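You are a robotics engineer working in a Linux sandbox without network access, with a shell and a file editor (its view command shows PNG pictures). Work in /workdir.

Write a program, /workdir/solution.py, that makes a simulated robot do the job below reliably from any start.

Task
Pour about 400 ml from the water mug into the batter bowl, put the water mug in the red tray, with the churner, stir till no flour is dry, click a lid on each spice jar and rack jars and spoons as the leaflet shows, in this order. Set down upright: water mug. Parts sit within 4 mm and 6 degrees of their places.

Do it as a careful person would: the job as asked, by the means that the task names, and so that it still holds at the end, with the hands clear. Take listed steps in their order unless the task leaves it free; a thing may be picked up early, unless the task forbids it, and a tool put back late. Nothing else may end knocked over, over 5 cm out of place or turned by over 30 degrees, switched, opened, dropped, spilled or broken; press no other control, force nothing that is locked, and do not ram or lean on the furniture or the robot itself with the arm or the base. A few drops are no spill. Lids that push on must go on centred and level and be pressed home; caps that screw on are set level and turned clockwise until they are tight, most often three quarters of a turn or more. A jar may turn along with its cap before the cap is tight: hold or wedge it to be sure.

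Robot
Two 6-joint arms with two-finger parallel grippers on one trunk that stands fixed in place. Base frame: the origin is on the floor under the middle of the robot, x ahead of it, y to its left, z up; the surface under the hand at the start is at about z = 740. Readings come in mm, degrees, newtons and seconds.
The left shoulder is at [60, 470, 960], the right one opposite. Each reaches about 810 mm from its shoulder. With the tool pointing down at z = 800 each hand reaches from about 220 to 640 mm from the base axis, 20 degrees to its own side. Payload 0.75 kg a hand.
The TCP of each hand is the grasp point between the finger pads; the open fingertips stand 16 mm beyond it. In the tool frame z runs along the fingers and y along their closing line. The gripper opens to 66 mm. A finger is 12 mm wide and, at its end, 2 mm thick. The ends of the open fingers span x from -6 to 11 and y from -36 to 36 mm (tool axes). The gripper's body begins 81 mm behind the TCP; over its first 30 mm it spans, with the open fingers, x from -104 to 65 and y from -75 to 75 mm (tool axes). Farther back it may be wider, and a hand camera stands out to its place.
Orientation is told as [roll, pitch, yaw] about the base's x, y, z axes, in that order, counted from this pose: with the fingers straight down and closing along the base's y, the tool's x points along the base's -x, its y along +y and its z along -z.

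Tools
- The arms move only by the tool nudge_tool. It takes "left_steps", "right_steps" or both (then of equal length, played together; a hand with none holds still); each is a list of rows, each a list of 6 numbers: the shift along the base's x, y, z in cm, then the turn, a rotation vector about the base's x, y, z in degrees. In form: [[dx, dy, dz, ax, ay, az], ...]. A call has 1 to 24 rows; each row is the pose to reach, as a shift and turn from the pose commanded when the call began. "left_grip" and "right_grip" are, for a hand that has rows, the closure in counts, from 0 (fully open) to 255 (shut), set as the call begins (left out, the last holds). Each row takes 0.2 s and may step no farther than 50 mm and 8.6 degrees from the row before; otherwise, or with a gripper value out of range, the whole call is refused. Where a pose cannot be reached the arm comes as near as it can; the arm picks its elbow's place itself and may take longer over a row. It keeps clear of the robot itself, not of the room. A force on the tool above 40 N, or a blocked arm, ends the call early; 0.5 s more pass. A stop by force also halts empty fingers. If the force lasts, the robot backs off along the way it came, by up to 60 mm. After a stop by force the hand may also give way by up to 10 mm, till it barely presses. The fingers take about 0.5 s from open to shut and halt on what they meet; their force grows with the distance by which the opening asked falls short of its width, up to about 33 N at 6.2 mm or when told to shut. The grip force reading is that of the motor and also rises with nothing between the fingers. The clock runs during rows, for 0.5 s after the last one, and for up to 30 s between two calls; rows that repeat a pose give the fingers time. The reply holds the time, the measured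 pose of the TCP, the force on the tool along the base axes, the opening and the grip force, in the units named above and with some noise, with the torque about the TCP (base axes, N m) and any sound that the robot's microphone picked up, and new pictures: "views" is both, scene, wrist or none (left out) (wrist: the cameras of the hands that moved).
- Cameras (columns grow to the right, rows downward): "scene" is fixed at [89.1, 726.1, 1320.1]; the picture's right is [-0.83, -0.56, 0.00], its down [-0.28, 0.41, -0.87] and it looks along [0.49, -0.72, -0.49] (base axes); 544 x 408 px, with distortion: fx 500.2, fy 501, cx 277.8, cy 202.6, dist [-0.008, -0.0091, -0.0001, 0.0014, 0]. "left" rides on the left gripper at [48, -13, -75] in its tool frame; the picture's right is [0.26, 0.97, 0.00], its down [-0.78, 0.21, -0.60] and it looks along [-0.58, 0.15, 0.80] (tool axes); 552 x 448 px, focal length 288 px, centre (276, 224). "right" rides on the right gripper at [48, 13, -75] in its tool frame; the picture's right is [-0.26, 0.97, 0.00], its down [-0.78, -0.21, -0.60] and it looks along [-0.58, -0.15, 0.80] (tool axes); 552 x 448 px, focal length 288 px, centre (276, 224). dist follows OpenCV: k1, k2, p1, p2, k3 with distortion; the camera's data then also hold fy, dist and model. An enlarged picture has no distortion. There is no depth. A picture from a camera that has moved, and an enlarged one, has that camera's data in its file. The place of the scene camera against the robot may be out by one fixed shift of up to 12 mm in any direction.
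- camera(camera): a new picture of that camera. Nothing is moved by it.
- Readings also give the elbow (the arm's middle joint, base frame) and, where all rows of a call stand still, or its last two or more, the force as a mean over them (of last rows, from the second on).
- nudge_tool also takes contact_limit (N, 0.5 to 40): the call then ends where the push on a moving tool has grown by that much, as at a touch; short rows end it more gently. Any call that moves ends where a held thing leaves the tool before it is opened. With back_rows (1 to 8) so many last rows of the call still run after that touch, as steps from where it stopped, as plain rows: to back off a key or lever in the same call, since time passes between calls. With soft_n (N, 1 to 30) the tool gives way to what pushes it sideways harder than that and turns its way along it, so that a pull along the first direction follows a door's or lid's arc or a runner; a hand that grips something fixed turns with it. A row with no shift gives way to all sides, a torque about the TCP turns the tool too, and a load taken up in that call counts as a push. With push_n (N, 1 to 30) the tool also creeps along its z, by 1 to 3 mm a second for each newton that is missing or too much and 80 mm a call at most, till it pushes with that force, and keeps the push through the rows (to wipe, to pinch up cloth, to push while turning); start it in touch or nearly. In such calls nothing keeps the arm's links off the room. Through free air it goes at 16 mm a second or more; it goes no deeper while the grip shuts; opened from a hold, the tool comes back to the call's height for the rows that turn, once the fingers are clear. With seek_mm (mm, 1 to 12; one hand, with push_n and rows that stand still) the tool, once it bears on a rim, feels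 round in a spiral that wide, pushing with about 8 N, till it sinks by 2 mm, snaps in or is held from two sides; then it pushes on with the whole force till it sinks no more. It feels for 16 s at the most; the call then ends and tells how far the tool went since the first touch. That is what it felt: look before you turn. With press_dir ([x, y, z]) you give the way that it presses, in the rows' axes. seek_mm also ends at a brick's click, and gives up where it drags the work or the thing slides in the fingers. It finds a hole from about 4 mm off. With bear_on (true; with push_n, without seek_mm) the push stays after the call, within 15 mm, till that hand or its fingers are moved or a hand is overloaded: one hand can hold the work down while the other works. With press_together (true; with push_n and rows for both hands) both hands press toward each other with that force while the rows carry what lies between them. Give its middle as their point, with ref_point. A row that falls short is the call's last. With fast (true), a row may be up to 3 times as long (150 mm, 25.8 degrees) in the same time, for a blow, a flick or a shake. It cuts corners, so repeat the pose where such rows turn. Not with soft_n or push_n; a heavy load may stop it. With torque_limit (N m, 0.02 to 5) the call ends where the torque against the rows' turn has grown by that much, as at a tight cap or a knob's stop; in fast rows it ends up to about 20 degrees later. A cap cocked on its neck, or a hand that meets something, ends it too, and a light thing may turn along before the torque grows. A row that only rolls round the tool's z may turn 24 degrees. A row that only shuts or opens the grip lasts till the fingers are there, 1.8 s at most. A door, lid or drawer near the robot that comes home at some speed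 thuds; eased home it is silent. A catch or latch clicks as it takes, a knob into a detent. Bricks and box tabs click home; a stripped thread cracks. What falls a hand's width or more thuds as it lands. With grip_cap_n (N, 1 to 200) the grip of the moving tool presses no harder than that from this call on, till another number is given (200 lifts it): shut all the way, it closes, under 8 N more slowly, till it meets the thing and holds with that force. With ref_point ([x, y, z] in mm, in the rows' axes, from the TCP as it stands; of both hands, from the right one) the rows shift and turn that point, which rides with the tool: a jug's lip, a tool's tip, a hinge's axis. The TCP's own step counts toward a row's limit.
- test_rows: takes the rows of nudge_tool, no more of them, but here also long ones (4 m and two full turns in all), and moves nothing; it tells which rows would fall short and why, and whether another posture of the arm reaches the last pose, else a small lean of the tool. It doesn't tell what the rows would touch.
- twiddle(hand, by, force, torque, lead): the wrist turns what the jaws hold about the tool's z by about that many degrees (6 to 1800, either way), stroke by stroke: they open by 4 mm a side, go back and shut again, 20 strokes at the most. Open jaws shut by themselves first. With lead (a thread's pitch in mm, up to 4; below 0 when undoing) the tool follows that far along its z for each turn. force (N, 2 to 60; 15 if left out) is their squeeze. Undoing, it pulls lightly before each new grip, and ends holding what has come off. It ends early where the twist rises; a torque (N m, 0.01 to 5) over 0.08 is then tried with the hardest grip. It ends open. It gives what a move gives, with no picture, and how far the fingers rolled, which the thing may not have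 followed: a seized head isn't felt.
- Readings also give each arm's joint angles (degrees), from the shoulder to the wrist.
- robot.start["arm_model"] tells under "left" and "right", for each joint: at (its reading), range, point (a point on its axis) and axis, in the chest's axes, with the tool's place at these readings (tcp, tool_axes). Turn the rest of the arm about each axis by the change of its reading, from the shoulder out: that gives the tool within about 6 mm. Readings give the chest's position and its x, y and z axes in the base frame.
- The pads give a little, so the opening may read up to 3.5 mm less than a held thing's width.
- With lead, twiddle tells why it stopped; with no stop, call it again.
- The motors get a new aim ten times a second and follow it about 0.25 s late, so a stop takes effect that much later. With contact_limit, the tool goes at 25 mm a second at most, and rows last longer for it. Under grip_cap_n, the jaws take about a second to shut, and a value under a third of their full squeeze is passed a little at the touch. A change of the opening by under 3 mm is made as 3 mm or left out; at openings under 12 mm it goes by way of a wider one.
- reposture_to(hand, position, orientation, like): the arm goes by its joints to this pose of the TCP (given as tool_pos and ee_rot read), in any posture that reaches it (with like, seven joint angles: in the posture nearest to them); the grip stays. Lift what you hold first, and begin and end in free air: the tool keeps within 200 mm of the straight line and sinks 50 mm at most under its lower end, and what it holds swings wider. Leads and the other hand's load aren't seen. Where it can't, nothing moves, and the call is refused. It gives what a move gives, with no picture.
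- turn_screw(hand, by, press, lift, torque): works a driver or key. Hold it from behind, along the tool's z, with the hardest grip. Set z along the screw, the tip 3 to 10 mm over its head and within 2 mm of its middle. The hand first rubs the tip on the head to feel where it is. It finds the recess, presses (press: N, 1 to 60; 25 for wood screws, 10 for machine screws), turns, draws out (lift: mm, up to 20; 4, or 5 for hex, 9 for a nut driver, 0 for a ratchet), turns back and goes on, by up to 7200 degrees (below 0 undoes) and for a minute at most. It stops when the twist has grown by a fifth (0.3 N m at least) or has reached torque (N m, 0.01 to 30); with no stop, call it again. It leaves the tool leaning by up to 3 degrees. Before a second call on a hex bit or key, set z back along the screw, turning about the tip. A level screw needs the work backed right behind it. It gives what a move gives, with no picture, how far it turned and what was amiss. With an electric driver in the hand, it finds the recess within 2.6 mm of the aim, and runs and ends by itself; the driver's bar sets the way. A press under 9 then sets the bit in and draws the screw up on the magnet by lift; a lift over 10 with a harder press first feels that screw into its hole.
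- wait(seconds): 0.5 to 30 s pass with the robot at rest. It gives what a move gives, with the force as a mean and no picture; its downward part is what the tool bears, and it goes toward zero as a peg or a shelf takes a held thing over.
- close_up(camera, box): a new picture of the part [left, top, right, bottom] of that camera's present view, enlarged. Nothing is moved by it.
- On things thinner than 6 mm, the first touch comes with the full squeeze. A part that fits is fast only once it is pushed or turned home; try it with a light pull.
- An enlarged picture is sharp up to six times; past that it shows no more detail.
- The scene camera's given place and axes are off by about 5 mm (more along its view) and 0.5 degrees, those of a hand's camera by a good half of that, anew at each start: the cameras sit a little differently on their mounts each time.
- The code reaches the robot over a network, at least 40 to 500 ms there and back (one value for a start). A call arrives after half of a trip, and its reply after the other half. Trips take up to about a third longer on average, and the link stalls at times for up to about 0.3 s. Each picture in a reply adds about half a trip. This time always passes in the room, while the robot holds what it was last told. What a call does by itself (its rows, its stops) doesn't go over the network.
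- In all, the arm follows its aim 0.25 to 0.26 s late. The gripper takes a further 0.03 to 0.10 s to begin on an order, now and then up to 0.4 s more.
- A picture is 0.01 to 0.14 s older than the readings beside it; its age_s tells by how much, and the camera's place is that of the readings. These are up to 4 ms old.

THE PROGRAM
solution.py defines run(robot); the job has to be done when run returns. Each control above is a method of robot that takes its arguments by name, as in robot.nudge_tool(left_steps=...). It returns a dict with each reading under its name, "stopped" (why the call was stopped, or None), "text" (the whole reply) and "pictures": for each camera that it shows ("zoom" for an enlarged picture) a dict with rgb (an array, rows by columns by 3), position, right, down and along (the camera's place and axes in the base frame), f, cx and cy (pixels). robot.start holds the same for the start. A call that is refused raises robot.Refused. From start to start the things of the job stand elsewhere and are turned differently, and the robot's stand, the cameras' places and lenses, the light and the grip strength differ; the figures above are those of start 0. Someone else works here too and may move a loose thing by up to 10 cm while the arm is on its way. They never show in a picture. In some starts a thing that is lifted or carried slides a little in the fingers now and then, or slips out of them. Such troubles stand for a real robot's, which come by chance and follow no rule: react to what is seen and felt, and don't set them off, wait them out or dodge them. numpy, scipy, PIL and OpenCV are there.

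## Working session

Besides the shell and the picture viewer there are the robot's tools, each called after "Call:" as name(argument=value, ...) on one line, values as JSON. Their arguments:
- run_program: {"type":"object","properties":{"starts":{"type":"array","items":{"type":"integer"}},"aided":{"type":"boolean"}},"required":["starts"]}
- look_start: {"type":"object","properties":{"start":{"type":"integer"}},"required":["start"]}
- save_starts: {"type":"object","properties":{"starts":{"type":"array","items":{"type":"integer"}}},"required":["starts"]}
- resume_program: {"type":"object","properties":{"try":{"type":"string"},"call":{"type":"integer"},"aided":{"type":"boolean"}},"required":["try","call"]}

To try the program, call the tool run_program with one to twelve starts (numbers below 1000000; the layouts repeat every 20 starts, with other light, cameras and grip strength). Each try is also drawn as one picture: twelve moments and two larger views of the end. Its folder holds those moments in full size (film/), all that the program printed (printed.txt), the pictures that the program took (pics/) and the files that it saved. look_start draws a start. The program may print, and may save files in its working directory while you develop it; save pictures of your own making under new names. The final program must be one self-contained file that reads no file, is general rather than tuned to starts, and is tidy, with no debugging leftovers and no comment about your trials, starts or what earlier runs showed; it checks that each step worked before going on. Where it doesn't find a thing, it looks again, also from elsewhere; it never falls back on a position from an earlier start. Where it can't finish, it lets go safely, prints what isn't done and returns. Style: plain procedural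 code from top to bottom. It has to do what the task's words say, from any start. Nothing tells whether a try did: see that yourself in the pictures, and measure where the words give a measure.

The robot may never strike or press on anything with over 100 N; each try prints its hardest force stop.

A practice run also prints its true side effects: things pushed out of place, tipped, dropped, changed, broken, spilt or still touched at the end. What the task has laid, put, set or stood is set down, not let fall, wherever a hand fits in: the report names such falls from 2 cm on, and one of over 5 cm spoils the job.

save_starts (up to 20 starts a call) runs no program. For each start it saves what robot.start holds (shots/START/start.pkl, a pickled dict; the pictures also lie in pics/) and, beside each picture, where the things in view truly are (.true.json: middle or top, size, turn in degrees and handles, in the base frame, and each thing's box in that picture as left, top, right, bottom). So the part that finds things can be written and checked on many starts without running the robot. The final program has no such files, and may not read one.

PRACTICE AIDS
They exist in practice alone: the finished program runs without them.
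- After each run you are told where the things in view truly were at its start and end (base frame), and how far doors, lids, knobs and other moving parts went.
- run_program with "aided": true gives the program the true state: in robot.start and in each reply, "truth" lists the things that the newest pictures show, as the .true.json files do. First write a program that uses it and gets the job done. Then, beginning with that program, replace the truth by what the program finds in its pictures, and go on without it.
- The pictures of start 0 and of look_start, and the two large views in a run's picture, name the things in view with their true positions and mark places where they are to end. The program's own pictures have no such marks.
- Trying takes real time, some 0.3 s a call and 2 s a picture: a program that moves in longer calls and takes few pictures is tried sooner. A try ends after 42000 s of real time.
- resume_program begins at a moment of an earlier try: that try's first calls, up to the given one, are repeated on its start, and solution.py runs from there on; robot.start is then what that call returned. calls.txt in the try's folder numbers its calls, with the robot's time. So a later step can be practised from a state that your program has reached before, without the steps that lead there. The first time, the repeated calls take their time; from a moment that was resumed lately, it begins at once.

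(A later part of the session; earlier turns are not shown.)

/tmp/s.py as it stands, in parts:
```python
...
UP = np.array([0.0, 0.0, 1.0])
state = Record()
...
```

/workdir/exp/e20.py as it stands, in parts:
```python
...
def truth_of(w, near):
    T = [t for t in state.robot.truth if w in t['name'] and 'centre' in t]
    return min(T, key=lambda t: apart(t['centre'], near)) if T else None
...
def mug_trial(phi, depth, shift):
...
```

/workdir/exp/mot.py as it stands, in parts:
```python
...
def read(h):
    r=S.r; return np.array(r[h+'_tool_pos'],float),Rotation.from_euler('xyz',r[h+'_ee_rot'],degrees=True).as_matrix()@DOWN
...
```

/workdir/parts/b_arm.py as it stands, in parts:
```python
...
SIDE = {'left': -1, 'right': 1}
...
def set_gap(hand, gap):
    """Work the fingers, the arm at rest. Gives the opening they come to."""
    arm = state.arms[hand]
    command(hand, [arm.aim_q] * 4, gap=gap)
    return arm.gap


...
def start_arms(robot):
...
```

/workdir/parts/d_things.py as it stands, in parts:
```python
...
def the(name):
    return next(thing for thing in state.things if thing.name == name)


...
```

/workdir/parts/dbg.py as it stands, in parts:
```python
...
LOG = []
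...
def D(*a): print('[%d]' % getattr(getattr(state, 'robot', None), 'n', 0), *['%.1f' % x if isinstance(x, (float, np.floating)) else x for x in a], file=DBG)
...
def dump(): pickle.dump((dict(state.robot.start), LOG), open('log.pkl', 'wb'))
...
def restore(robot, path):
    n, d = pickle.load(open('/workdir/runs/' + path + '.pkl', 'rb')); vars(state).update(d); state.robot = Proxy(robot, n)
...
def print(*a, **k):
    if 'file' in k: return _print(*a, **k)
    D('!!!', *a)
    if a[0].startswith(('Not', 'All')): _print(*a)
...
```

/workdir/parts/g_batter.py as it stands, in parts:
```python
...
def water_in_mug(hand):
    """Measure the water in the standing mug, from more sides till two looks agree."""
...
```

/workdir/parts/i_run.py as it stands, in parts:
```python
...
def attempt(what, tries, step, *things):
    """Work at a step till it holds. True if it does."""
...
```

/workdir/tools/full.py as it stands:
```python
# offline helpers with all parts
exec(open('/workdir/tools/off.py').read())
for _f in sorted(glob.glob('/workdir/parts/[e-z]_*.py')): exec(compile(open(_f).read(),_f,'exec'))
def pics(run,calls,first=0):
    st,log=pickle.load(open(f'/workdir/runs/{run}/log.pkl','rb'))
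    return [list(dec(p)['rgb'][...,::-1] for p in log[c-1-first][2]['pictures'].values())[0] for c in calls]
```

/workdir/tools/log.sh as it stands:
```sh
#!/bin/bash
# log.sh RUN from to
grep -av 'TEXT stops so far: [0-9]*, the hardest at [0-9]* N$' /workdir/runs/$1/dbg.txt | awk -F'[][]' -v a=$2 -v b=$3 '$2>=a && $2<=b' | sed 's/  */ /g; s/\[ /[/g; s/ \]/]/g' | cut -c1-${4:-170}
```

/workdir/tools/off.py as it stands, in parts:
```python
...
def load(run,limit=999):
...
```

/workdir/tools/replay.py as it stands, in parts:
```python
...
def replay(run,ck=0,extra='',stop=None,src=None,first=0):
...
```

Call:
run_program(starts=[1,2,3,4,7,8], aided=true)

```text
start 1: the program ran to its end; ended at 307 s after 179 calls; force stops 1, the hardest at 40 N; side effects: water mug is still touched; picture: runs/019_start1/film.png
truly, at the start (base frame, mm): water mug middle [451.0, 331.0, 805.0], turned -158.0 degrees; batter bowl middle [584.0, 63.0, 780.0], turned -92.0 degrees; mug tray top [622.0, 251.0, 745.0], turned -107.0 degrees; churner middle [450.0, 113.0, 756.0], turned 2.0 degrees; teak spice rack middle [629.0, -243.0, 754.0], turned -91.0 degrees; turmeric jar middle [485.0, -251.0, 769.0], turned 86.0 degrees; chilli jar middle [295.0, 39.0, 769.0], turned 12.0 degrees; mustard jar middle [509.0, -318.0, 769.0], turned 88.0 degrees; salt jar middle [402.0, -280.0, 769.0], turned 46.0 degrees; cumin jar middle [661.0, -519.0, 769.0], turned 92.0 degrees; coriander jar middle [280.0, -264.0, 769.0], turned -162.0 degrees; tasting spoon middle [423.0, -582.0, 758.0], turned 151.0 degrees; tasting spoon middle [570.0, -505.0, 758.0], turned -96.0 degrees; steel jar lid middle [317.0, -43.0, 747.0], turned 149.0 degrees; steel jar lid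 middle [463.0, -86.0, 747.0], turned 103.0 degrees; steel jar lid middle [490.0, -165.0, 747.0], turned 172.0 degrees
truly, at the end (base frame, mm): water mug middle [421.0, 291.0, 805.0], turned -118.0 degrees; batter bowl middle [584.0, 63.0, 780.0], turned -92.0 degrees; mug tray top [622.0, 251.0, 745.0], turned -107.0 degrees; churner middle [450.0, 113.0, 756.0], turned 2.0 degrees; teak spice rack middle [629.0, -243.0, 754.0], turned -91.0 degrees; turmeric jar middle [485.0, -251.0, 769.0], turned 86.0 degrees; chilli jar middle [295.0, 39.0, 769.0], turned 12.0 degrees; mustard jar middle [509.0, -318.0, 769.0], turned 88.0 degrees; salt jar middle [402.0, -280.0, 769.0], turned 46.0 degrees; cumin jar middle [661.0, -519.0, 769.0], turned 92.0 degrees; coriander jar middle [280.0, -264.0, 769.0], turned -162.0 degrees; tasting spoon middle [423.0, -582.0, 758.0], turned 151.0 degrees; tasting spoon middle [570.0, -505.0, 758.0], turned -96.0 degrees; steel jar lid middle [317.0, -43.0, 747.0], turned 149.0 degrees; steel jar lid middle [463.0, -86.0, 747.0], turned 103.0 degrees; steel jar lid middle [490.0, -165.0, 747.0], turned 172.0 degrees

start 2: the program ran to its end; ended at 211 s after 99 calls; force stops 0; side effects: none; picture: runs/019_start2/film.png
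truly, at the start (base frame, mm): water mug middle [475.0, 293.0, 805.0], turned -175.0 degrees; batter bowl middle [630.0, 55.0, 780.0], turned -90.0 degrees; mug tray top [641.0, 250.0, 745.0], turned -66.0 degrees; churner middle [455.0, 106.0, 756.0], turned -2.0 degrees; teak spice rack middle [703.0, -225.0, 754.0], turned -88.0 degrees; turmeric jar middle [391.0, -20.0, 769.0], turned -102.0 degrees; chilli jar middle [367.0, 143.0, 769.0], turned -148.0 degrees; mustard jar middle [311.0, -187.0, 769.0], turned 9.0 degrees; salt jar middle [564.0, -271.0, 769.0], turned 11.0 degrees; cumin jar middle [738.0, -559.0, 769.0], turned 167.0 degrees; coriander jar middle [519.0, 190.0, 769.0], turned -74.0 degrees; tasting spoon middle [385.0, -357.0, 758.0], turned -171.0 degrees; tasting spoon middle [599.0, -542.0, 758.0], turned -91.0 degrees; steel jar lid middle [544.0, -81.0, 747.0], turned 103.0 degrees; steel jar lid middle [567.0, -168.0, 747.0], turned 97.0 degrees; steel jar lid middle [551.0, -387.0, 747.0], turned -78.0 degrees
truly, at the end (base frame, mm): water mug middle [498.0, 282.0, 805.0], turned -135.0 degrees; batter bowl middle [630.0, 55.0, 780.0], turned -90.0 degrees; churner middle [455.0, 106.0, 756.0], turned -2.0 degrees; teak spice rack middle [703.0, -225.0, 754.0], turned -88.0 degrees; turmeric jar middle [391.0, -20.0, 769.0], turned -102.0 degrees; chilli jar middle [367.0, 143.0, 769.0], turned -148.0 degrees; mustard jar middle [311.0, -187.0, 769.0], turned 9.0 degrees; salt jar middle [564.0, -271.0, 769.0], turned 11.0 degrees; cumin jar middle [738.0, -559.0, 769.0], turned 167.0 degrees; coriander jar middle [519.0, 190.0, 769.0], turned -74.0 degrees; tasting spoon middle [385.0, -357.0, 758.0], turned -171.0 degrees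; tasting spoon middle [599.0, -542.0, 758.0], turned -91.0 degrees; steel jar lid middle [544.0, -81.0, 747.0], turned 103.0 degrees; steel jar lid middle [567.0, -168.0, 747.0], turned 97.0 degrees; steel jar lid middle [551.0, -387.0, 747.0], turned -78.0 degrees; steel jar lid middle [269.0, -400.0, 747.0], turned -148.0 degrees

start 3: the program ran to its end; ended at 774 s after 503 calls; force stops 0; side effects: none; picture: runs/019_start3/film.png
truly, at the start (base frame, mm): water mug middle [497.0, 390.0, 805.0], turned 115.0 degrees; batter bowl middle [637.0, 202.0, 780.0], turned -176.0 degrees; mug tray top [751.0, 380.0, 745.0], turned -88.0 degrees; churner middle [405.0, 246.0, 756.0], turned -1.0 degrees; teak spice rack middle [632.0, -89.0, 754.0], turned -88.0 degrees; turmeric jar middle [507.0, -93.0, 769.0], turned -70.0 degrees; chilli jar middle [489.0, 117.0, 769.0], turned 177.0 degrees; mustard jar middle [451.0, -18.0, 769.0], turned -175.0 degrees; salt jar middle [339.0, 31.0, 769.0], turned 99.0 degrees; cumin jar middle [512.0, -167.0, 769.0], turned 18.0 degrees; coriander jar middle [330.0, 194.0, 769.0], turned -17.0 degrees; tasting spoon middle [695.0, -349.0, 758.0], turned -98.0 degrees; tasting spoon middle [605.0, -343.0, 758.0], turned -109.0 degrees; steel jar lid middle [424.0, 55.0, 747.0], turned -92.0 degrees; steel jar lid middle [306.0, -225.0, 747.0], turned 17.0 degrees; steel jar lid middle [235.0, 54.0, 747.0], turned -147.0 degrees
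truly, at the end (base frame, mm): water mug middle [507.0, 458.0, 805.0], turned 103.0 degrees; batter bowl middle [637.0, 202.0, 780.0], turned -176.0 degrees; churner middle [405.0, 246.0, 756.0], turned -1.0 degrees; teak spice rack middle [632.0, -89.0, 754.0], turned -88.0 degrees; turmeric jar middle [507.0, -93.0, 769.0], turned -70.0 degrees; chilli jar middle [489.0, 117.0, 769.0], turned 177.0 degrees; mustard jar middle [451.0, -18.0, 769.0], turned -175.0 degrees; salt jar middle [339.0, 31.0, 769.0], turned 99.0 degrees; cumin jar middle [512.0, -167.0, 769.0], turned 18.0 degrees; coriander jar middle [330.0, 194.0, 769.0], turned -17.0 degrees; tasting spoon middle [695.0, -349.0, 758.0], turned -98.0 degrees; tasting spoon middle [621.0, -332.0, 758.0], turned -108.0 degrees; steel jar lid middle [424.0, 55.0, 747.0], turned -92.0 degrees; steel jar lid middle [306.0, -225.0, 747.0], turned 17.0 degrees; steel jar lid middle [235.0, 54.0, 747.0], turned -147.0 degrees; steel jar lid middle [330.0, -360.0, 747.0], turned -146.0 degrees

start 4: the program ran to its end; ended at 380 s after 193 calls; force stops 0; side effects: none; picture: runs/019_start4/film.png
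truly, at the start (base frame, mm): water mug middle [464.0, 339.0, 805.0], turned -172.0 degrees; batter bowl middle [553.0, 109.0, 780.0], turned -87.0 degrees; mug tray top [667.0, 327.0, 745.0], turned -80.0 degrees; churner middle [405.0, 146.0, 756.0], turned -1.0 degrees; teak spice rack middle [637.0, -169.0, 754.0], turned -94.0 degrees; turmeric jar middle [486.0, -285.0, 769.0], turned -118.0 degrees; chilli jar middle [405.0, -283.0, 769.0], turned -146.0 degrees; mustard jar middle [436.0, -365.0, 769.0], turned -110.0 degrees; salt jar middle [500.0, -155.0, 769.0], turned -151.0 degrees; cumin jar middle [364.0, -516.0, 769.0], turned -37.0 degrees; coriander jar middle [418.0, -106.0, 769.0], turned 131.0 degrees; tasting spoon middle [651.0, -429.0, 758.0], turned -92.0 degrees; tasting spoon middle [573.0, -434.0, 758.0], turned -84.0 degrees; steel jar lid middle [413.0, -9.0, 747.0], turned -88.0 degrees; steel jar lid middle [241.0, -202.0, 747.0], turned -165.0 degrees; steel jar lid middle [302.0, 69.0, 747.0], turned 28.0 degrees
truly, at the end (base frame, mm): water mug middle [435.0, 383.0, 805.0], turned 141.0 degrees; batter bowl middle [553.0, 109.0, 780.0], turned -87.0 degrees; mug tray top [667.0, 327.0, 745.0], turned -80.0 degrees; churner middle [405.0, 146.0, 756.0], turned -1.0 degrees; teak spice rack middle [637.0, -169.0, 754.0], turned -94.0 degrees; turmeric jar middle [486.0, -285.0, 769.0], turned -118.0 degrees; chilli jar middle [405.0, -283.0, 769.0], turned -146.0 degrees; mustard jar middle [436.0, -365.0, 769.0], turned -110.0 degrees; salt jar middle [500.0, -155.0, 769.0], turned -151.0 degrees; cumin jar middle [364.0, -516.0, 769.0], turned -37.0 degrees; coriander jar middle [418.0, -106.0, 769.0], turned 131.0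 degrees; tasting spoon middle [651.0, -429.0, 758.0], turned -92.0 degrees; tasting spoon middle [573.0, -434.0, 758.0], turned -84.0 degrees; steel jar lid middle [413.0, -9.0, 747.0], turned -88.0 degrees; steel jar lid middle [241.0, -202.0, 747.0], turned -165.0 degrees; steel jar lid middle [302.0, 69.0, 747.0], turned 28.0 degrees

start 7: the program ran to its end; ended at 819 s after 508 calls; force stops 0; side effects: none; picture: runs/019_start7/film.png
truly, at the start (base frame, mm): water mug middle [501.0, 367.0, 805.0], turned -84.0 degrees; batter bowl middle [604.0, 107.0, 780.0], turned -98.0 degrees; mug tray top [691.0, 313.0, 745.0], turned -87.0 degrees; churner middle [383.0, 139.0, 756.0], turned 4.0 degrees; teak spice rack middle [620.0, -179.0, 754.0], turned -90.0 degrees; turmeric jar middle [484.0, -315.0, 769.0], turned 178.0 degrees; chilli jar middle [445.0, -83.0, 769.0], turned -78.0 degrees; mustard jar middle [518.0, -385.0, 769.0], turned 163.0 degrees; salt jar middle [612.0, -394.0, 769.0], turned -70.0 degrees; cumin jar middle [279.0, -38.0, 769.0], turned 77.0 degrees; coriander jar middle [312.0, 42.0, 769.0], turned -66.0 degrees; tasting spoon middle [651.0, -507.0, 758.0], turned -16.0 degrees; tasting spoon middle [481.0, -516.0, 758.0], turned -145.0 degrees; steel jar lid middle [306.0, -124.0, 747.0], turned -106.0 degrees; steel jar lid middle [481.0, -177.0, 747.0], turned -127.0 degrees; steel jar lid middle [302.0, -212.0, 747.0], turned 1.0 degrees
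truly, at the end (base frame, mm): water mug middle [466.0, 337.0, 805.0], turned -2.0 degrees; batter bowl middle [604.0, 107.0, 780.0], turned -98.0 degrees; mug tray top [691.0, 313.0, 745.0], turned -87.0 degrees; churner middle [383.0, 139.0, 756.0], turned 4.0 degrees; teak spice rack middle [620.0, -179.0, 754.0], turned -90.0 degrees; turmeric jar middle [484.0, -315.0, 769.0], turned 178.0 degrees; chilli jar middle [445.0, -83.0, 769.0], turned -78.0 degrees; mustard jar middle [518.0, -385.0, 769.0], turned 163.0 degrees; salt jar middle [612.0, -394.0, 769.0], turned -70.0 degrees; cumin jar middle [279.0, -38.0, 769.0], turned 77.0 degrees; coriander jar middle [312.0, 42.0, 769.0], turned -66.0 degrees; tasting spoon middle [645.0, -511.0, 758.0], turned 19.0 degrees; tasting spoon middle [491.0, -511.0, 758.0], turned -147.0 degrees; steel jar lid middle [306.0, -124.0, 747.0], turned -106.0 degrees; steel jar lid middle [481.0, -177.0, 747.0], turned -127.0 degrees; steel jar lid middle [302.0, -212.0, 747.0], turned 1.0 degrees

start 8: the program ran to its end; ended at 331 s after 160 calls; force stops 0; side effects: none; picture: runs/019_start8/film.png
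truly, at the start (base frame, mm): water mug middle [506.0, 306.0, 805.0], turned -77.0 degrees; batter bowl middle [578.0, 101.0, 780.0], turned -93.0 degrees; mug tray top [721.0, 303.0, 745.0], turned -82.0 degrees; churner middle [401.0, 161.0, 756.0], turned 2.0 degrees; teak spice rack middle [642.0, -174.0, 754.0], turned -91.0 degrees; turmeric jar middle [454.0, -194.0, 769.0], turned -19.0 degrees; chilli jar middle [340.0, 178.0, 769.0], turned -170.0 degrees; mustard jar middle [764.0, -499.0, 769.0], turned 57.0 degrees; salt jar middle [314.0, 67.0, 769.0], turned -67.0 degrees; cumin jar middle [334.0, -221.0, 769.0], turned 47.0 degrees; coriander jar middle [420.0, -115.0, 769.0], turned -136.0 degrees; tasting spoon middle [593.0, -433.0, 758.0], turned 147.0 degrees; tasting spoon middle [489.0, -489.0, 758.0], turned 95.0 degrees; steel jar lid middle [512.0, -111.0, 747.0], turned -56.0 degrees; steel jar lid middle [332.0, -63.0, 747.0], turned -64.0 degrees; steel jar lid middle [249.0, -77.0, 747.0], turned 59.0 degrees
truly, at the end (base frame, mm): water mug middle [503.0, 261.0, 805.0], turned -49.0 degrees; batter bowl middle [578.0, 101.0, 780.0], turned -93.0 degrees; mug tray top [721.0, 303.0, 745.0], turned -82.0 degrees; churner middle [401.0, 161.0, 756.0], turned 2.0 degrees; teak spice rack middle [642.0, -174.0, 754.0], turned -91.0 degrees; turmeric jar middle [454.0, -194.0, 769.0], turned -19.0 degrees; chilli jar middle [340.0, 178.0, 769.0], turned -170.0 degrees; mustard jar middle [764.0, -499.0, 769.0], turned 57.0 degrees; salt jar middle [314.0, 67.0, 769.0], turned -67.0 degrees; cumin jar middle [334.0, -221.0, 769.0], turned 47.0 degrees; coriander jar middle [420.0, -115.0, 769.0], turned -136.0 degrees; tasting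 spoon middle [593.0, -433.0, 758.0], turned 147.0 degrees; tasting spoon middle [489.0, -489.0, 758.0], turned 95.0 degrees; steel jar lid middle [512.0, -111.0, 747.0], turned -56.0 degrees; steel jar lid middle [332.0, -63.0, 747.0], turned -64.0 degrees; steel jar lid middle [249.0, -77.0, 747.0], turned 59.0 degrees
```

```bash
cd /workdir; for s in 1 2 3 4 7 8; do echo == $s; grep -a -E 'MUG|WATER|TROUBLE|SPOON|!!!|Error' runs/019_start$s/dbg.txt | sed 's/  */ /g; s/\[ /[/g; s/ \]/]/g; s/, /,/g' | cut -c1-190; done
```

```text
== 1
[62] WATER 451.2
[76] MUG 30 6 5 side -1 q5 19.8 gap 5.0 4.3 tilt 0 5 est [0.5 -1.4] z [749.0,891.0] 756.9 yaw -156.0 -154.0 real 41.7
[91] MUG 30 9 5 side -1 q5 19.2 gap 4.3 4.0 tilt 1 3 est [0.4 -1.1] z [754.0,890.0] 757.6 yaw -150.0 -149.0 real 55.0
[107] MUG 30 6 -2 side -1 q5 21.4 gap 4.6 4.3 tilt 0 3 est [0.4 -1.3] z [752.0,889.0] 755.9 yaw -138.0 -137.0 real 45.0
[123] MUG 30 9 -2 side -1 q5 19.6 gap 5.6 4.6 tilt 1 5 est [0.1 -1.1] z [751.0,893.0] 758.3 yaw -127.0 -126.0 real 56.0
[140] MUG 36 7 0 side -1 q5 13.8 gap 5.6 4.6 tilt 1 6 est [0.1 -0.8] z [750.0,893.0] 758.6 yaw -123.0 -122.0 real 43.3
[162] MUG 36 10 4 side -1 q5 11.4 gap 6.3 4.6 tilt 3 5 est [-0.3 -2.2] z [746.0,887.0] 753.8 yaw -128.0 -127.0 real 43.3
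[179] TROUBLE the left arm was stopped: stopped in row 2 (left hand): the force on the tool passed its limit at 40 N (the readings are from after the stop); the commanded pose is now the mea
== 2
[62] WATER 454.7
[76] MUG 30 6 5 side -1 q5 25.8 gap 4.8 4.4 tilt 0 3 est [0.3 -1.7] z [750.0,887.0] 755.0 yaw -174.0 -172.0 real 28.7
[91] MUG 30 9 5 side 1 q5 26.6 gap 5.6 4.8 tilt 0 8 est [0.2 1.3] z [741.0,889.0] 756.0 yaw -172.0 -168.0 real 50.2
[99] TROUBLE the mug is not where it was
== 3
[62] WATER 444.3
[76] MUG 30 6 5 side 1 q5 23.4 gap 4.6 4.3 tilt 0 3 est [0.3 1.3] z [750.0,888.0] 754.7 yaw 112.0 110.0 real 41.4
[91] MUG 30 9 5 side 1 q5 23.1 gap 5.6 4.6 tilt 0 5 est [0.3 1.5] z [751.0,888.0] 755.8 yaw 106.0 109.0 real 61.4
[106] MUG 30 6 -2 side 1 q5 23.1 gap 5.3 4.3 tilt 2 8 est [0.2 1.3] z [746.0,893.0] 756.9 yaw 103.0 102.0 real 42.3
[121] MUG 30 9 -2 side 1 q5 22.7 gap 5.6 4.6 tilt 2 8 est [0.1 1.2] z [746.0,892.0] 756.2 yaw 106.0 106.0 real 45.9
[137] MUG 36 7 0 side 1 q5 13.4 gap 5.9 4.6 tilt 3 11 est [0.6 1.2] z [743.0,893.0] 755.9 yaw 105.0 107.0 real 71.8
[153] MUG 36 10 4 side 1 q5 15.2 gap 6.6 5.6 tilt 1 4 est [0.7 1.4] z [752.0,890.0] 756.6 yaw 114.0 115.0 real 34.2
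[168] MUG 24 7 -4 side 1 q5 34.2 gap 5.0 4.6 tilt 1 3 est [0.1 1.] z [754.0,890.0] 757.1 yaw 108.0 106.0 real 35.0
[184] MUG 30 8 -7 side 1 q5 24.1 gap 5.9 4.3 tilt 5 8 est [0.3 1.4] z [749.0,894.0] 757.1 yaw 104.0 103.0 real 54.1
[199] MUG 30 8 12 side -1 q5 24.6 gap 4.3 4.0 tilt 0 2 est [0.2 -1.1] z [752.0,888.0] 757.4 yaw 103.0 103.0 real 30.1
[229] SPOON fast -2 r tilt0 sw58 c0.3 r560 z -1.0 gap 17.2 yaw [-109.0,-110.0,-110.0,-110.0,-110.0] tilt [1,3,3] move [-0.3 0.9] [-0.1 0.6 0.8 0.4 -0.9 -2.1]
[254] SPOON steps -2 r tilt0 sw57 c0.2 r561 z -1.1 gap 18.2 yaw [-110.0,-110.0,-110.0,-110.0,-110.0] tilt [2,3,1] move [-1.3 0.6] [-0.2 1. 0.9 0.4 -1.5 -1.]
[281] SPOON cap -2 r tilt0 sw57 c0.2 r562 z -0.2 gap 17.2 yaw [-110.0,-109.0,-109.0,-110.0,-110.0] tilt [1,2,1] move [-1.9 -0.7] [0.3 0.8 0.7 0.3 -1.1 -0.4]
[300] SPOON fast 2 r tilt0 sw57 c0.3 r562 z 3.3 gap 17.2 yaw [-110.0,-109.0,-109.0,-109.0,-108.0] tilt [2,2,2] move [-1.6 1.5] [-0.2 0.8 0.2 0.1 -0.6 -0.8]
[322] SPOON steps 1 r tilt0 sw58 c0.3 r565 z 0.9 gap 17.8 yaw [-108.0,-108.0,-107.0,-108.0,-108.0] tilt [1,1,1] move [-1. -0.3] [0.1 1.2 1. 0.5 -1.6 -0.5]
[348] SPOON steps -5 r tilt0 sw59 c0.3 r565 z -1.7 gap 17.8 yaw [-108.0,-108.0,-108.0,-108.0,-108.0] tilt [2,5,1] move [-1.9 2.5] [0.4 1.3 0.6 0.3 -1.5 -1.1]
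[371] SPOON fast -2 r tilt0 sw59 c0.3 r568 z -0.6 gap 17.8 yaw [-108.0,-109.0,-109.0,-108.0,-108.0] tilt [1,1,1] move [-1.6 1.6] [-0.1 1. 0.1 0.1 -0.9 -2.3]
[394] SPOON steps -2 r tilt0 sw58 c0.3 r570 z -0.4 gap 18.2 yaw [-108.0,-108.0,-108.0,-108.0,-108.0] tilt [1,1,1] move [-0.6 1.9] [0.4 0.6 0. 0.1 -0.3 -0.1]
[427] SPOON cap -2 r tilt0 sw58 c0.3 r573 z -0.2 gap 17.5 yaw [-108.0,-109.0,-109.0,-109.0,-109.0] tilt [0,1,1] move [-0.6 1.9] [0.1 0.9 -0.3 0.4 -1.3 -2.2]
[447] SPOON fast 2 r tilt0 sw58 c0.3 r575 z 2.2 gap 17.2 yaw [-109.0,-109.0,-109.0,-109.0,-109.0] tilt [1,1,1] move [-1.9 -0.7] [0.1 1. 0.9 0.4 -1. -0.3]
[478] SPOON steps 1 r tilt0 sw57 c0.2 r574 z 3.2 gap 18.2 yaw [-109.0,-109.0,-109.0,-109.0,-109.0] tilt [2,2,1] move [-1.6 1.6] [0.3 1. 0.5 0.2 -0.9 -1.4]
[503] SPOON steps -5 r tilt0 sw56 c0.2 r577 z -0.4 gap 17.2 yaw [-109.0,-108.0,-108.0,-108.0,-108.0] tilt [2,2,1] move [-1.3 0.6] [0.4 0.5 0.6 0.1 -0.4 0.1]
== 4
[62] WATER 447.8
[76] MUG 30 6 5 side 1 q5 24.5 gap 4.2 4.0 tilt 0 3 est [0.2 1.3] z [753.0,888.0] 757.0 yaw -176.0 -178.0 real 36.4
[91] MUG 30 9 5 side -1 q5 23.4 gap 4.4 4.2 tilt 1 3 est [0.4 -1.4] z [754.0,888.0] 756.9 yaw 163.0 164.0 real 45.1
[106] MUG 30 6 -2 side -1 q5 23.0 gap 5.2 4.8 tilt 1 3 est [0.4 -1.2] z [754.0,889.0] 756.9 yaw 173.0 175.0 real 46.5
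[121] MUG 30 9 -2 side 1 q5 22.5 gap 4.2 4.0 tilt 1 2 est [0.4 0.9] z [757.0,889.0] 758.7 yaw 159.0 158.0 real 61.7
[136] MUG 36 7 0 side 1 q5 13.4 gap 5.8 4.6 tilt 0 12 est [0.3 1.3] z [740.0,895.0] 759.2 yaw 144.0 148.0 real 104.5
[152] MUG 36 10 4 side 1 q5 12.3 gap 4.8 4.4 tilt 2 3 est [0.1 1.] z [755.0,890.0] 758.1 yaw 141.0 142.0 real 49.2
[168] MUG 24 7 -4 side -1 q5 32.5 gap 4.2 4.0 tilt 0 2 est [0.3 -1.3] z [755.0,890.0] 758.7 yaw 120.0 122.0 real 61.9
[187] MUG 30 8 -7 side -1 q5 21.3 gap 4.4 4.0 tilt 0 3 est [0.6 -1.] z [754.0,889.0] 757.6 yaw 141.0 142.0 real 72.0
[193] TROUBLE the mug has moved
== 7
[62] WATER 450.1
[76] MUG 30 6 5 side -1 q5 22.4 gap 5.5 4.8 tilt 0 3 est [0.1 -1.6] z [750.0,888.0] 755.4 yaw -84.0 -83.0 real 34.9
[91] MUG 30 9 5 side -1 q5 22.3 gap 5.1 4.6 tilt 0 3 est [0.5 -1.3] z [755.0,891.0] 758.3 yaw -83.0 -82.0 real 33.0
[107] MUG 30 6 -2 side -1 q5 22.1 gap 4.6 4.6 tilt 1 3 est [0.6 -1.1] z [754.0,892.0] 757.5 yaw -66.0 -66.0 real 58.5
[122] MUG 30 9 -2 side -1 q5 27.0 gap 4.4 4.4 tilt 1 2 est [0.2 -0.9] z [756.0,890.0] 757.8 yaw -49.0 -49.0 real 58.7
[139] MUG 36 7 0 side -1 q5 15.9 gap 5.7 4.8 tilt 0 4 est [0.3 -0.8] z [753.0,892.0] 759.4 yaw -36.0 -34.0 real 52.8
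[155] MUG 36 10 4 side -1 q5 22.0 gap 5.3 5.1 tilt 1 2 est [0.2 -0.7] z [757.0,891.0] 758.9 yaw -25.0 -25.0 real 37.0
[170] MUG 24 7 -4 side -1 q5 29.8 gap 4.8 4.4 tilt 1 5 est [0.2 -0.9] z [752.0,892.0] 757.6 yaw -18.0 -17.0 real 44.5
[187] MUG 30 8 -7 side -1 q5 25.1 gap 4.2 3.7 tilt 2 3 est [0.3 -1.1] z [755.0,889.0] 757.4 yaw 0.0 1.0 real 73.5
[202] MUG 30 8 12 side -1 q5 23.8 gap 4.4 4.2 tilt 1 3 est [0.2 -1.1] z [755.0,890.0] 758.8 yaw -3.0 -2.0 real 33.1
[238] SPOON fast -2 r tilt10 sw-12 c0.0 r591 z -0.7 gap 21.6 yaw [-16.0,-17.0,-16.0,-16.0,-17.0] tilt [1,5,5] move [-1.2 0.7] [-0.6 0.1 -2.5 1.5 -2. 0.5]
[266] SPOON steps -2 r tilt10 sw-13 c0.0 r589 z -1.7 gap 21.6 yaw [-17.0,-16.0,-16.0,-16.0,-16.0] tilt [1,1,1] move [1. 0.3] [0.2 0.6 -0.6 1.7 -1.7 1.2]
[292] SPOON cap -2 r tilt10 sw-13 c0.0 r590 z 0.1 gap 22.2 yaw [-16.0,-17.0,-17.0,-17.0,-17.0] tilt [2,2,1] move [-0.3 1.] [-1.1 0.1 -2.4 1.8 -2. -0.5]
[314] SPOON fast 2 r tilt10 sw-13 c0.0 r591 z 9.6 gap 21.6 yaw [-17.0,-15.0,-15.0,-15.0,-14.0] tilt [2,2,2] move [6.1 4.] [1.1 0.6 -1.8 0.9 -1.5 2.7]
[338] SPOON steps 1 r tilt20 sw-10 c0.0 r597 z 0.2 gap 22.2 yaw [-14.0,-13.0,-14.0,-14.0,-14.0] tilt [1,1,1] move [0.2 -1.] [1.6 0.4 -1.4 1.5 -1.7 1.2]
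[349] !!! While trying to spoon: the spoon 1 is not where it was.
[382] SPOON fast -2 r tilt0 sw42 c0.1 r422 z -0.2 gap 17.2 yaw [-145.0,-146.0,-146.0,-146.0,-146.0] tilt [1,1,1] move [-2.5 1.7] [-0.2 -1. -0.3 0.1 -1.1 -2.4]
[407] SPOON steps -2 r tilt0 sw41 c0.1 r425 z -0.1 gap 17.2 yaw [-146.0,-148.0,-147.0,-147.0,-147.0] tilt [2,3,1] move [-3. 0.8] [0.2 -1.3 -0.4 0.1 0.5 -2.8]
[432] SPOON cap -2 r tilt0 sw40 c0.1 r428 z -0.3 gap 17.4 yaw [-147.0,-147.0,-147.0,-147.0,-147.0] tilt [1,1,1] move [-2.2 0.3] [-0. -0.8 0.1 0.2 -1.1 -1.5]
[455] SPOON fast 2 r tilt0 sw39 c0.1 r430 z 3.0 gap 17.4 yaw [-147.0,-145.0,-145.0,-145.0,-147.0] tilt [5,5,5] move [-0.5 -0.8] [0.2 -0.8 1.2 0.4 0. 0.2]
[481] SPOON steps 1 r tilt0 sw39 c0.1 r430 z -0.3 gap 17.8 yaw [-147.0,-147.0,-147.0,-147.0,-147.0] tilt [0,0,1] move [0.8 -0.5] [0.3 -0.9 0.7 0.4 -1.3 -1.6]
[508] SPOON steps -5 r tilt0 sw39 c0.1 r430 z -2.1 gap 17.8 yaw [-147.0,-147.0,-146.0,-147.0,-147.0] tilt [1,4,1] move [-3.6 -0.] [-0.1 -0.8 1.4 0.4 -1.6 -0.5]
== 8
[58] !!! While trying to level: the mug is not where it was.
[72] MUG 30 6 5 side -1 q5 22.2 gap 5.4 4.7 tilt 0 8 est [0.1 -1.3] z [745.0,891.0] 756.1 yaw -75.0 -74.0 real 40.9
[89] MUG 30 9 5 side -1 q5 24.5 gap 5.8 4.9 tilt 0 3 est [0.1 -1.4] z [752.0,888.0] 756.8 yaw -75.0 -75.0 real 35.1
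[107] MUG 30 6 -2 side -1 q5 22.7 gap 4.6 4.1 tilt 0 4 est [0.1 -1.3] z [750.0,889.0] 756.9 yaw -63.0 -61.0 real 73.3
[122] MUG 30 9 -2 side -1 q5 24.2 gap 5.3 4.8 tilt 0 3 est [0.2 -1.1] z [753.0,889.0] 756.9 yaw -55.0 -53.0 real 52.1
[138] MUG 36 7 0 side -1 q5 18.5 gap 5.8 5.2 tilt 0 12 est [0.1 -1.2] z [740.0,898.0] 757.4 yaw -41.0 -41.0 real 88.1
[154] MUG 36 10 4 side -1 q5 22.6 gap 6.6 5.3 tilt 0 11 est [0.2 -0.8] z [745.0,895.0] 757.0 yaw -38.0 -42.0 real 73.1
[160] TROUBLE the mug has moved
```

```bash
cd /workdir; tools/log.sh 019_start2 60 99 160; tools/log.sh 019_start8 55 60; tools/log.sh 019_start1 162 180; python3 - <<'E'
exec(open('/workdir/tools/full.py').read())
st,log=pickle.load(open('runs/019_start2/log.pkl','rb')); start_arms.__globals__['state'].arms={h:Record(q=np.zeros(6)) for h in SIDE}; state.snaps=0
for i in range(68,96):
    n,k,r=log[i]
    if 'left_tool_pos' in r: print(i+1,len(k.get('left_steps',[])),k.get('left_grip'),r['left_tool_pos'],r['left_ee_rot'],r['left_finger_gap'],r['left_wrist_force'],[(t['centre'],t['yaw'],t['tilt']) for t in r.get('truth',[]) if t['name']=='water mug'])
E
```

```text
[61] sight mug match 0.98 shown 0.84 [0.8 0.1 2.8] [0. -0. -0.4] d 282.1
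[62] level 105.0 0.194 454.7
[62] WATER 454.7
[64] GRIP mug l tilt30 sw0 c0.0 r471
[67] sight mug match 0.82 shown 0.88 [0.7 -0.3 1.2] [-0. 0. -3.4] d 341.6
[67] seen mug [497.6 295.1] -175.3 TRUE [475.0, 293.0, 805.0] yaw -175.0 tilt 0 z [740.0, 869.0]
[70] sight mug match 0.83 shown 0.61 [0.8 -0.2 1.6] [-0. 0. -0.2] d 204.7
[72] gap 4.8 off [0.8 -1.7 -0.5] [1.4 -0.4 5.1]
[76] MUG 30 6 5 side -1 q5 25.8 gap 4.8 4.4 tilt 0 3 est [0.3 -1.7] z [750.0, 887.0] 755.0 yaw -174.0 -172.0 real 28.7
[79] GRIP mug l tilt30 sw1 c0.1 r471
[82] sight mug match 0.85 shown 0.91 [3.4 3.7 0.8] [-0. 0. -4.2] d 382.3
[82] seen mug [495.1 290.7] 179.8 TRUE [472.0, 287.0, 805.0] yaw -169.0 tilt 0 z [740.0, 869.0]
[85] sight mug match 0.92 shown 0.46 [0.1 -1.1 1.4] [0. -0. 0.] d 198.7
[87] gap 5.6 off [1.3 1.7 -0.2] [-0.3 0.4 7.4]
[91] MUG 30 9 5 side 1 q5 26.6 gap 5.6 4.8 tilt 0 8 est [0.2 1.3] z [741.0, 889.0] 756.0 yaw -172.0 -168.0 real 50.2
[94] GRIP mug l tilt30 sw2 c0.0 r470
[97] sight mug match 0.21 shown 0.75 [-3.8 -1.8 0.] [-0. -0. 7.] d 293.2
[99] sight mug match 0.17 shown 0.74 [-2.7 -1.2 -0.] [0. 0. 0.] d 329.0
[99] TROUBLE the mug is not where it was
[99] END sim 211.0 cpu 42.7
[55] SURVEY [] [array([-0.1, -0.1, -0.1, 0.2, 2.2, -0.4]), array([-0.2, 0.6, -0.1, 1.3, 1.5, -2.8])]
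[55] ===== level sim 136.3 cpu 40.2
[58] sight mug match 0.53 shown 0.86 [1.8 1.5 -1.8] [-0. 0. 2.] d 285.3
[58] !!! While trying to level: the mug is not where it was.
[60] GRIP mug l tilt30 sw0 c0.1 r456
[162] MUG 36 10 4 side -1 q5 11.4 gap 6.3 4.6 tilt 3 5 est [-0.3 -2.2] z [746.0, 887.0] 753.8 yaw -128.0 -127.0 real 43.3
[165] GRIP mug l tilt24 sw1 c0.1 r413
[169] sight mug match 0.86 shown 0.86 [6.4 1.1 -0.5] [-0. -0. -5.2] d 336.2
[169] seen mug [434.8 306.4] -171.0 TRUE [423.0, 296.0, 805.0] yaw -130.0 tilt 0 z [740.0, 869.0]
[172] sight mug match 0.75 shown 0.63 [1.3 -0.5 0.9] [0. 0. 0.6] d 216.5
[179] TEXT stopped in row 2 (left hand): the force on the tool passed its limit at 40 N (the readings are from after the stop); the commanded pose is now the measured one
[179] TROUBLE the left arm was stopped: stopped in row 2 (left hand): the force on the tool passed its limit at 40 N (the readings are from after the stop); the commanded
[179] END sim 307.0 cpu 44.2
69 4 None [477.8, 266.5, 880.0] [-2.4, -27.7, -21.7] 30.0 [0.3, -0.9, 2.7] [([475.0, 293.0, 805.0], -175.0, 0)]
70 1 None [477.7, 266.6, 879.7] [-2.4, -27.6, -21.7] 30.0 [0.8, -0.2, 2.3] [([475.0, 293.0, 805.0], -175.0, 0)]
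71 4 None [477.7, 266.7, 858.5] [-2.3, -28.1, -21.6] 30.0 [1.2, -0.5, 2.5] [([475.0, 293.0, 805.0], -175.0, 0)]
72 4 255 [478.4, 267.4, 858.1] [-1.9, -28.3, -22.2] 4.8 [1.4, -0.4, 5.1] [([473.0, 291.0, 805.0], -174.0, 0)]
73 1 None [478.4, 267.4, 858.1] [-1.8, -28.3, -22.2] 4.8 [1.5, -0.3, 5.6] [([473.0, 291.0, 805.0], -174.0, 0)]
74 5 None [473.3, 268.6, 873.1] [-2.2, -26.6, -21.6] 4.4 [-0.1, -0.2, -10.7] [([466.0, 291.0, 818.0], -172.0, 3)]
75 1 None [473.7, 268.3, 873.6] [-2.2, -26.6, -21.6] 4.4 [0.1, -1.3, -10.7] [([466.0, 291.0, 819.0], -172.0, 3)]
77 4 None [478.0, 267.7, 860.3] [-1.6, -28.3, -22.6] 4.4 [-1.5, -0.9, 4.7] [([472.0, 290.0, 806.0], -173.0, 2)]
78 4 139 [479.3, 269.1, 859.3] [-1.5, -28.6, -22.8] 29.6 [2.1, -0.8, 2.6] [([472.0, 287.0, 805.0], -169.0, 0)]
79 5 None [479.4, 268.1, 906.0] [-1.6, -28.8, -23.2] 29.6 [-1.0, 0.3, -4.2] [([472.0, 287.0, 805.0], -169.0, 0)]
80 4 139 [479.7, 267.9, 907.1] [-1.6, -28.9, -23.2] 29.6 [-0.3, -0.4, -3.8] [([472.0, 287.0, 805.0], -169.0, 0)]
81 9 None [409.5, 308.7, 1032.6] [-1.8, -14.6, -17.7] 29.6 [0.3, -0.1, -3.9] [([472.0, 287.0, 805.0], -169.0, 0)]
82 1 None [409.6, 308.7, 1032.9] [-1.8, -14.6, -17.7] 29.6 [0.0, -0.1, -2.6] [([472.0, 287.0, 805.0], -169.0, 0)]
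83 9 None [507.6, 330.3, 911.1] [-3.3, -28.2, -21.7] 29.6 [1.5, -0.5, 2.6] [([472.0, 287.0, 805.0], -169.0, 0)]
84 4 None [507.5, 329.4, 879.2] [-3.3, -28.4, -21.4] 29.6 [2.1, -1.1, 2.7] [([472.0, 287.0, 805.0], -169.0, 0)]
85 1 None [507.4, 329.4, 879.0] [-3.3, -28.3, -21.4] 29.6 [0.5, -0.5, 4.1] [([472.0, 287.0, 805.0], -169.0, 0)]
86 4 None [508.0, 329.6, 856.3] [-3.3, -28.4, -21.2] 29.6 [2.1, -1.3, 1.7] [([472.0, 287.0, 805.0], -169.0, 0)]
87 4 255 [507.9, 329.2, 855.9] [-4.0, -28.4, -20.1] 5.6 [-0.3, 0.4, 7.4] [([470.0, 289.0, 805.0], -172.0, 0)]
88 1 None [507.9, 329.3, 855.8] [-4.0, -28.4, -20.1] 5.6 [-0.2, 0.6, 6.1] [([470.0, 289.0, 805.0], -172.0, 0)]
89 5 None [504.1, 332.1, 871.5] [-3.6, -27.0, -21.0] 4.8 [1.2, 0.1, -11.0] [([475.0, 290.0, 815.0], -168.0, 8)]
90 1 None [504.3, 332.0, 871.9] [-3.6, -27.1, -21.0] 4.8 [1.0, 0.0, -9.6] [([475.0, 290.0, 815.0], -168.0, 8)]
92 4 None [510.9, 330.9, 860.5] [-3.5, -29.1, -20.0] 4.8 [-1.9, 2.0, 7.0] [([480.0, 288.0, 806.0], -168.0, 6)]
93 4 139 [509.9, 328.8, 858.1] [-3.6, -29.1, -20.4] 30.0 [1.3, -0.7, 4.0] [([498.0, 282.0, 805.0], -134.0, 0)]
94 5 None [510.9, 328.5, 906.3] [-3.9, -29.7, -20.0] 29.6 [-0.6, 0.1, -4.1] [([498.0, 282.0, 805.0], -135.0, 0)]
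95 4 139 [511.4, 328.4, 907.1] [-3.9, -29.8, -20.0] 29.6 [1.2, -0.3, -4.2] [([498.0, 282.0, 805.0], -135.0, 0)]
96 10 None [465.9, 342.4, 945.5] [-2.1, -0.6, -17.7] 29.6 [-4.6, 1.4, -1.3] [([498.0, 282.0, 805.0], -135.0, 0)]
```

```bash
cd /workdir
cat > /tmp/t3.py <<'E'
exec(open('/workdir/tools/replay.py').read())
src='''
DATA=[]; VS=[]
_tv=take_view
def take_view(h):
    v=_tv(h); VS.append(v); return v
_sz=scene_zoom
def scene_zoom(p,half=45):
    _sz(p,half); arm=state.arms['left']
    if arm.load:
        T=truth_of('mug',p); z=LOG[-1][2]['pictures']['zoom']
        DATA.append(pickle.dumps(dict(views=VS[-2:],arms=state.arms,T=T,zoom=z,n=state.robot.n)))
def spoon_trial(*a): raise SystemExit
def main(robot):
    restore(robot,RUN+'/ck_55')
    attempt('level', 1, lambda: D('WATER', water_in_mug('left')))
    set_gap('left', 30); scene_zoom(the('mug').origin + 90 * UP)
    for v in ((30, 6, 5), (30, 9, 5), (30, 6, -2), (30, 9, -2), (36, 7, 0), (36, 10, 4), (24, 7, -4), (30, 8, -7), (30, 8, 12)):
        try: mug_trial(*v)
        except Trouble as e: return
'''
A=[]
for s in sys.argv[1:]:
    r='019_start'+s; G=replay(r,55,'\nRUN=%r\n'%r+src); A+=[(r,d) for d in G['DATA']]; print(r,len(G['DATA']))
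pickle.dump(A,open('/tmp/mugdata%s.pkl'%sys.argv[1],'wb'))
E
ls runs/019_start*/ck_5*; python3 /tmp/t3.py 1 2 3 & python3 /tmp/t3.py 4 7 8; wait
```

```text
runs/019_start1/ck_55.pkl
runs/019_start2/ck_55.pkl
runs/019_start3/ck_55.pkl
runs/019_start4/ck_55.pkl
runs/019_start7/ck_55.pkl
runs/019_start8/ck_55.pkl
019_start1 6
019_start2 2
019_start3 9
019_start4 8
019_start7 9
019_start8 6
```

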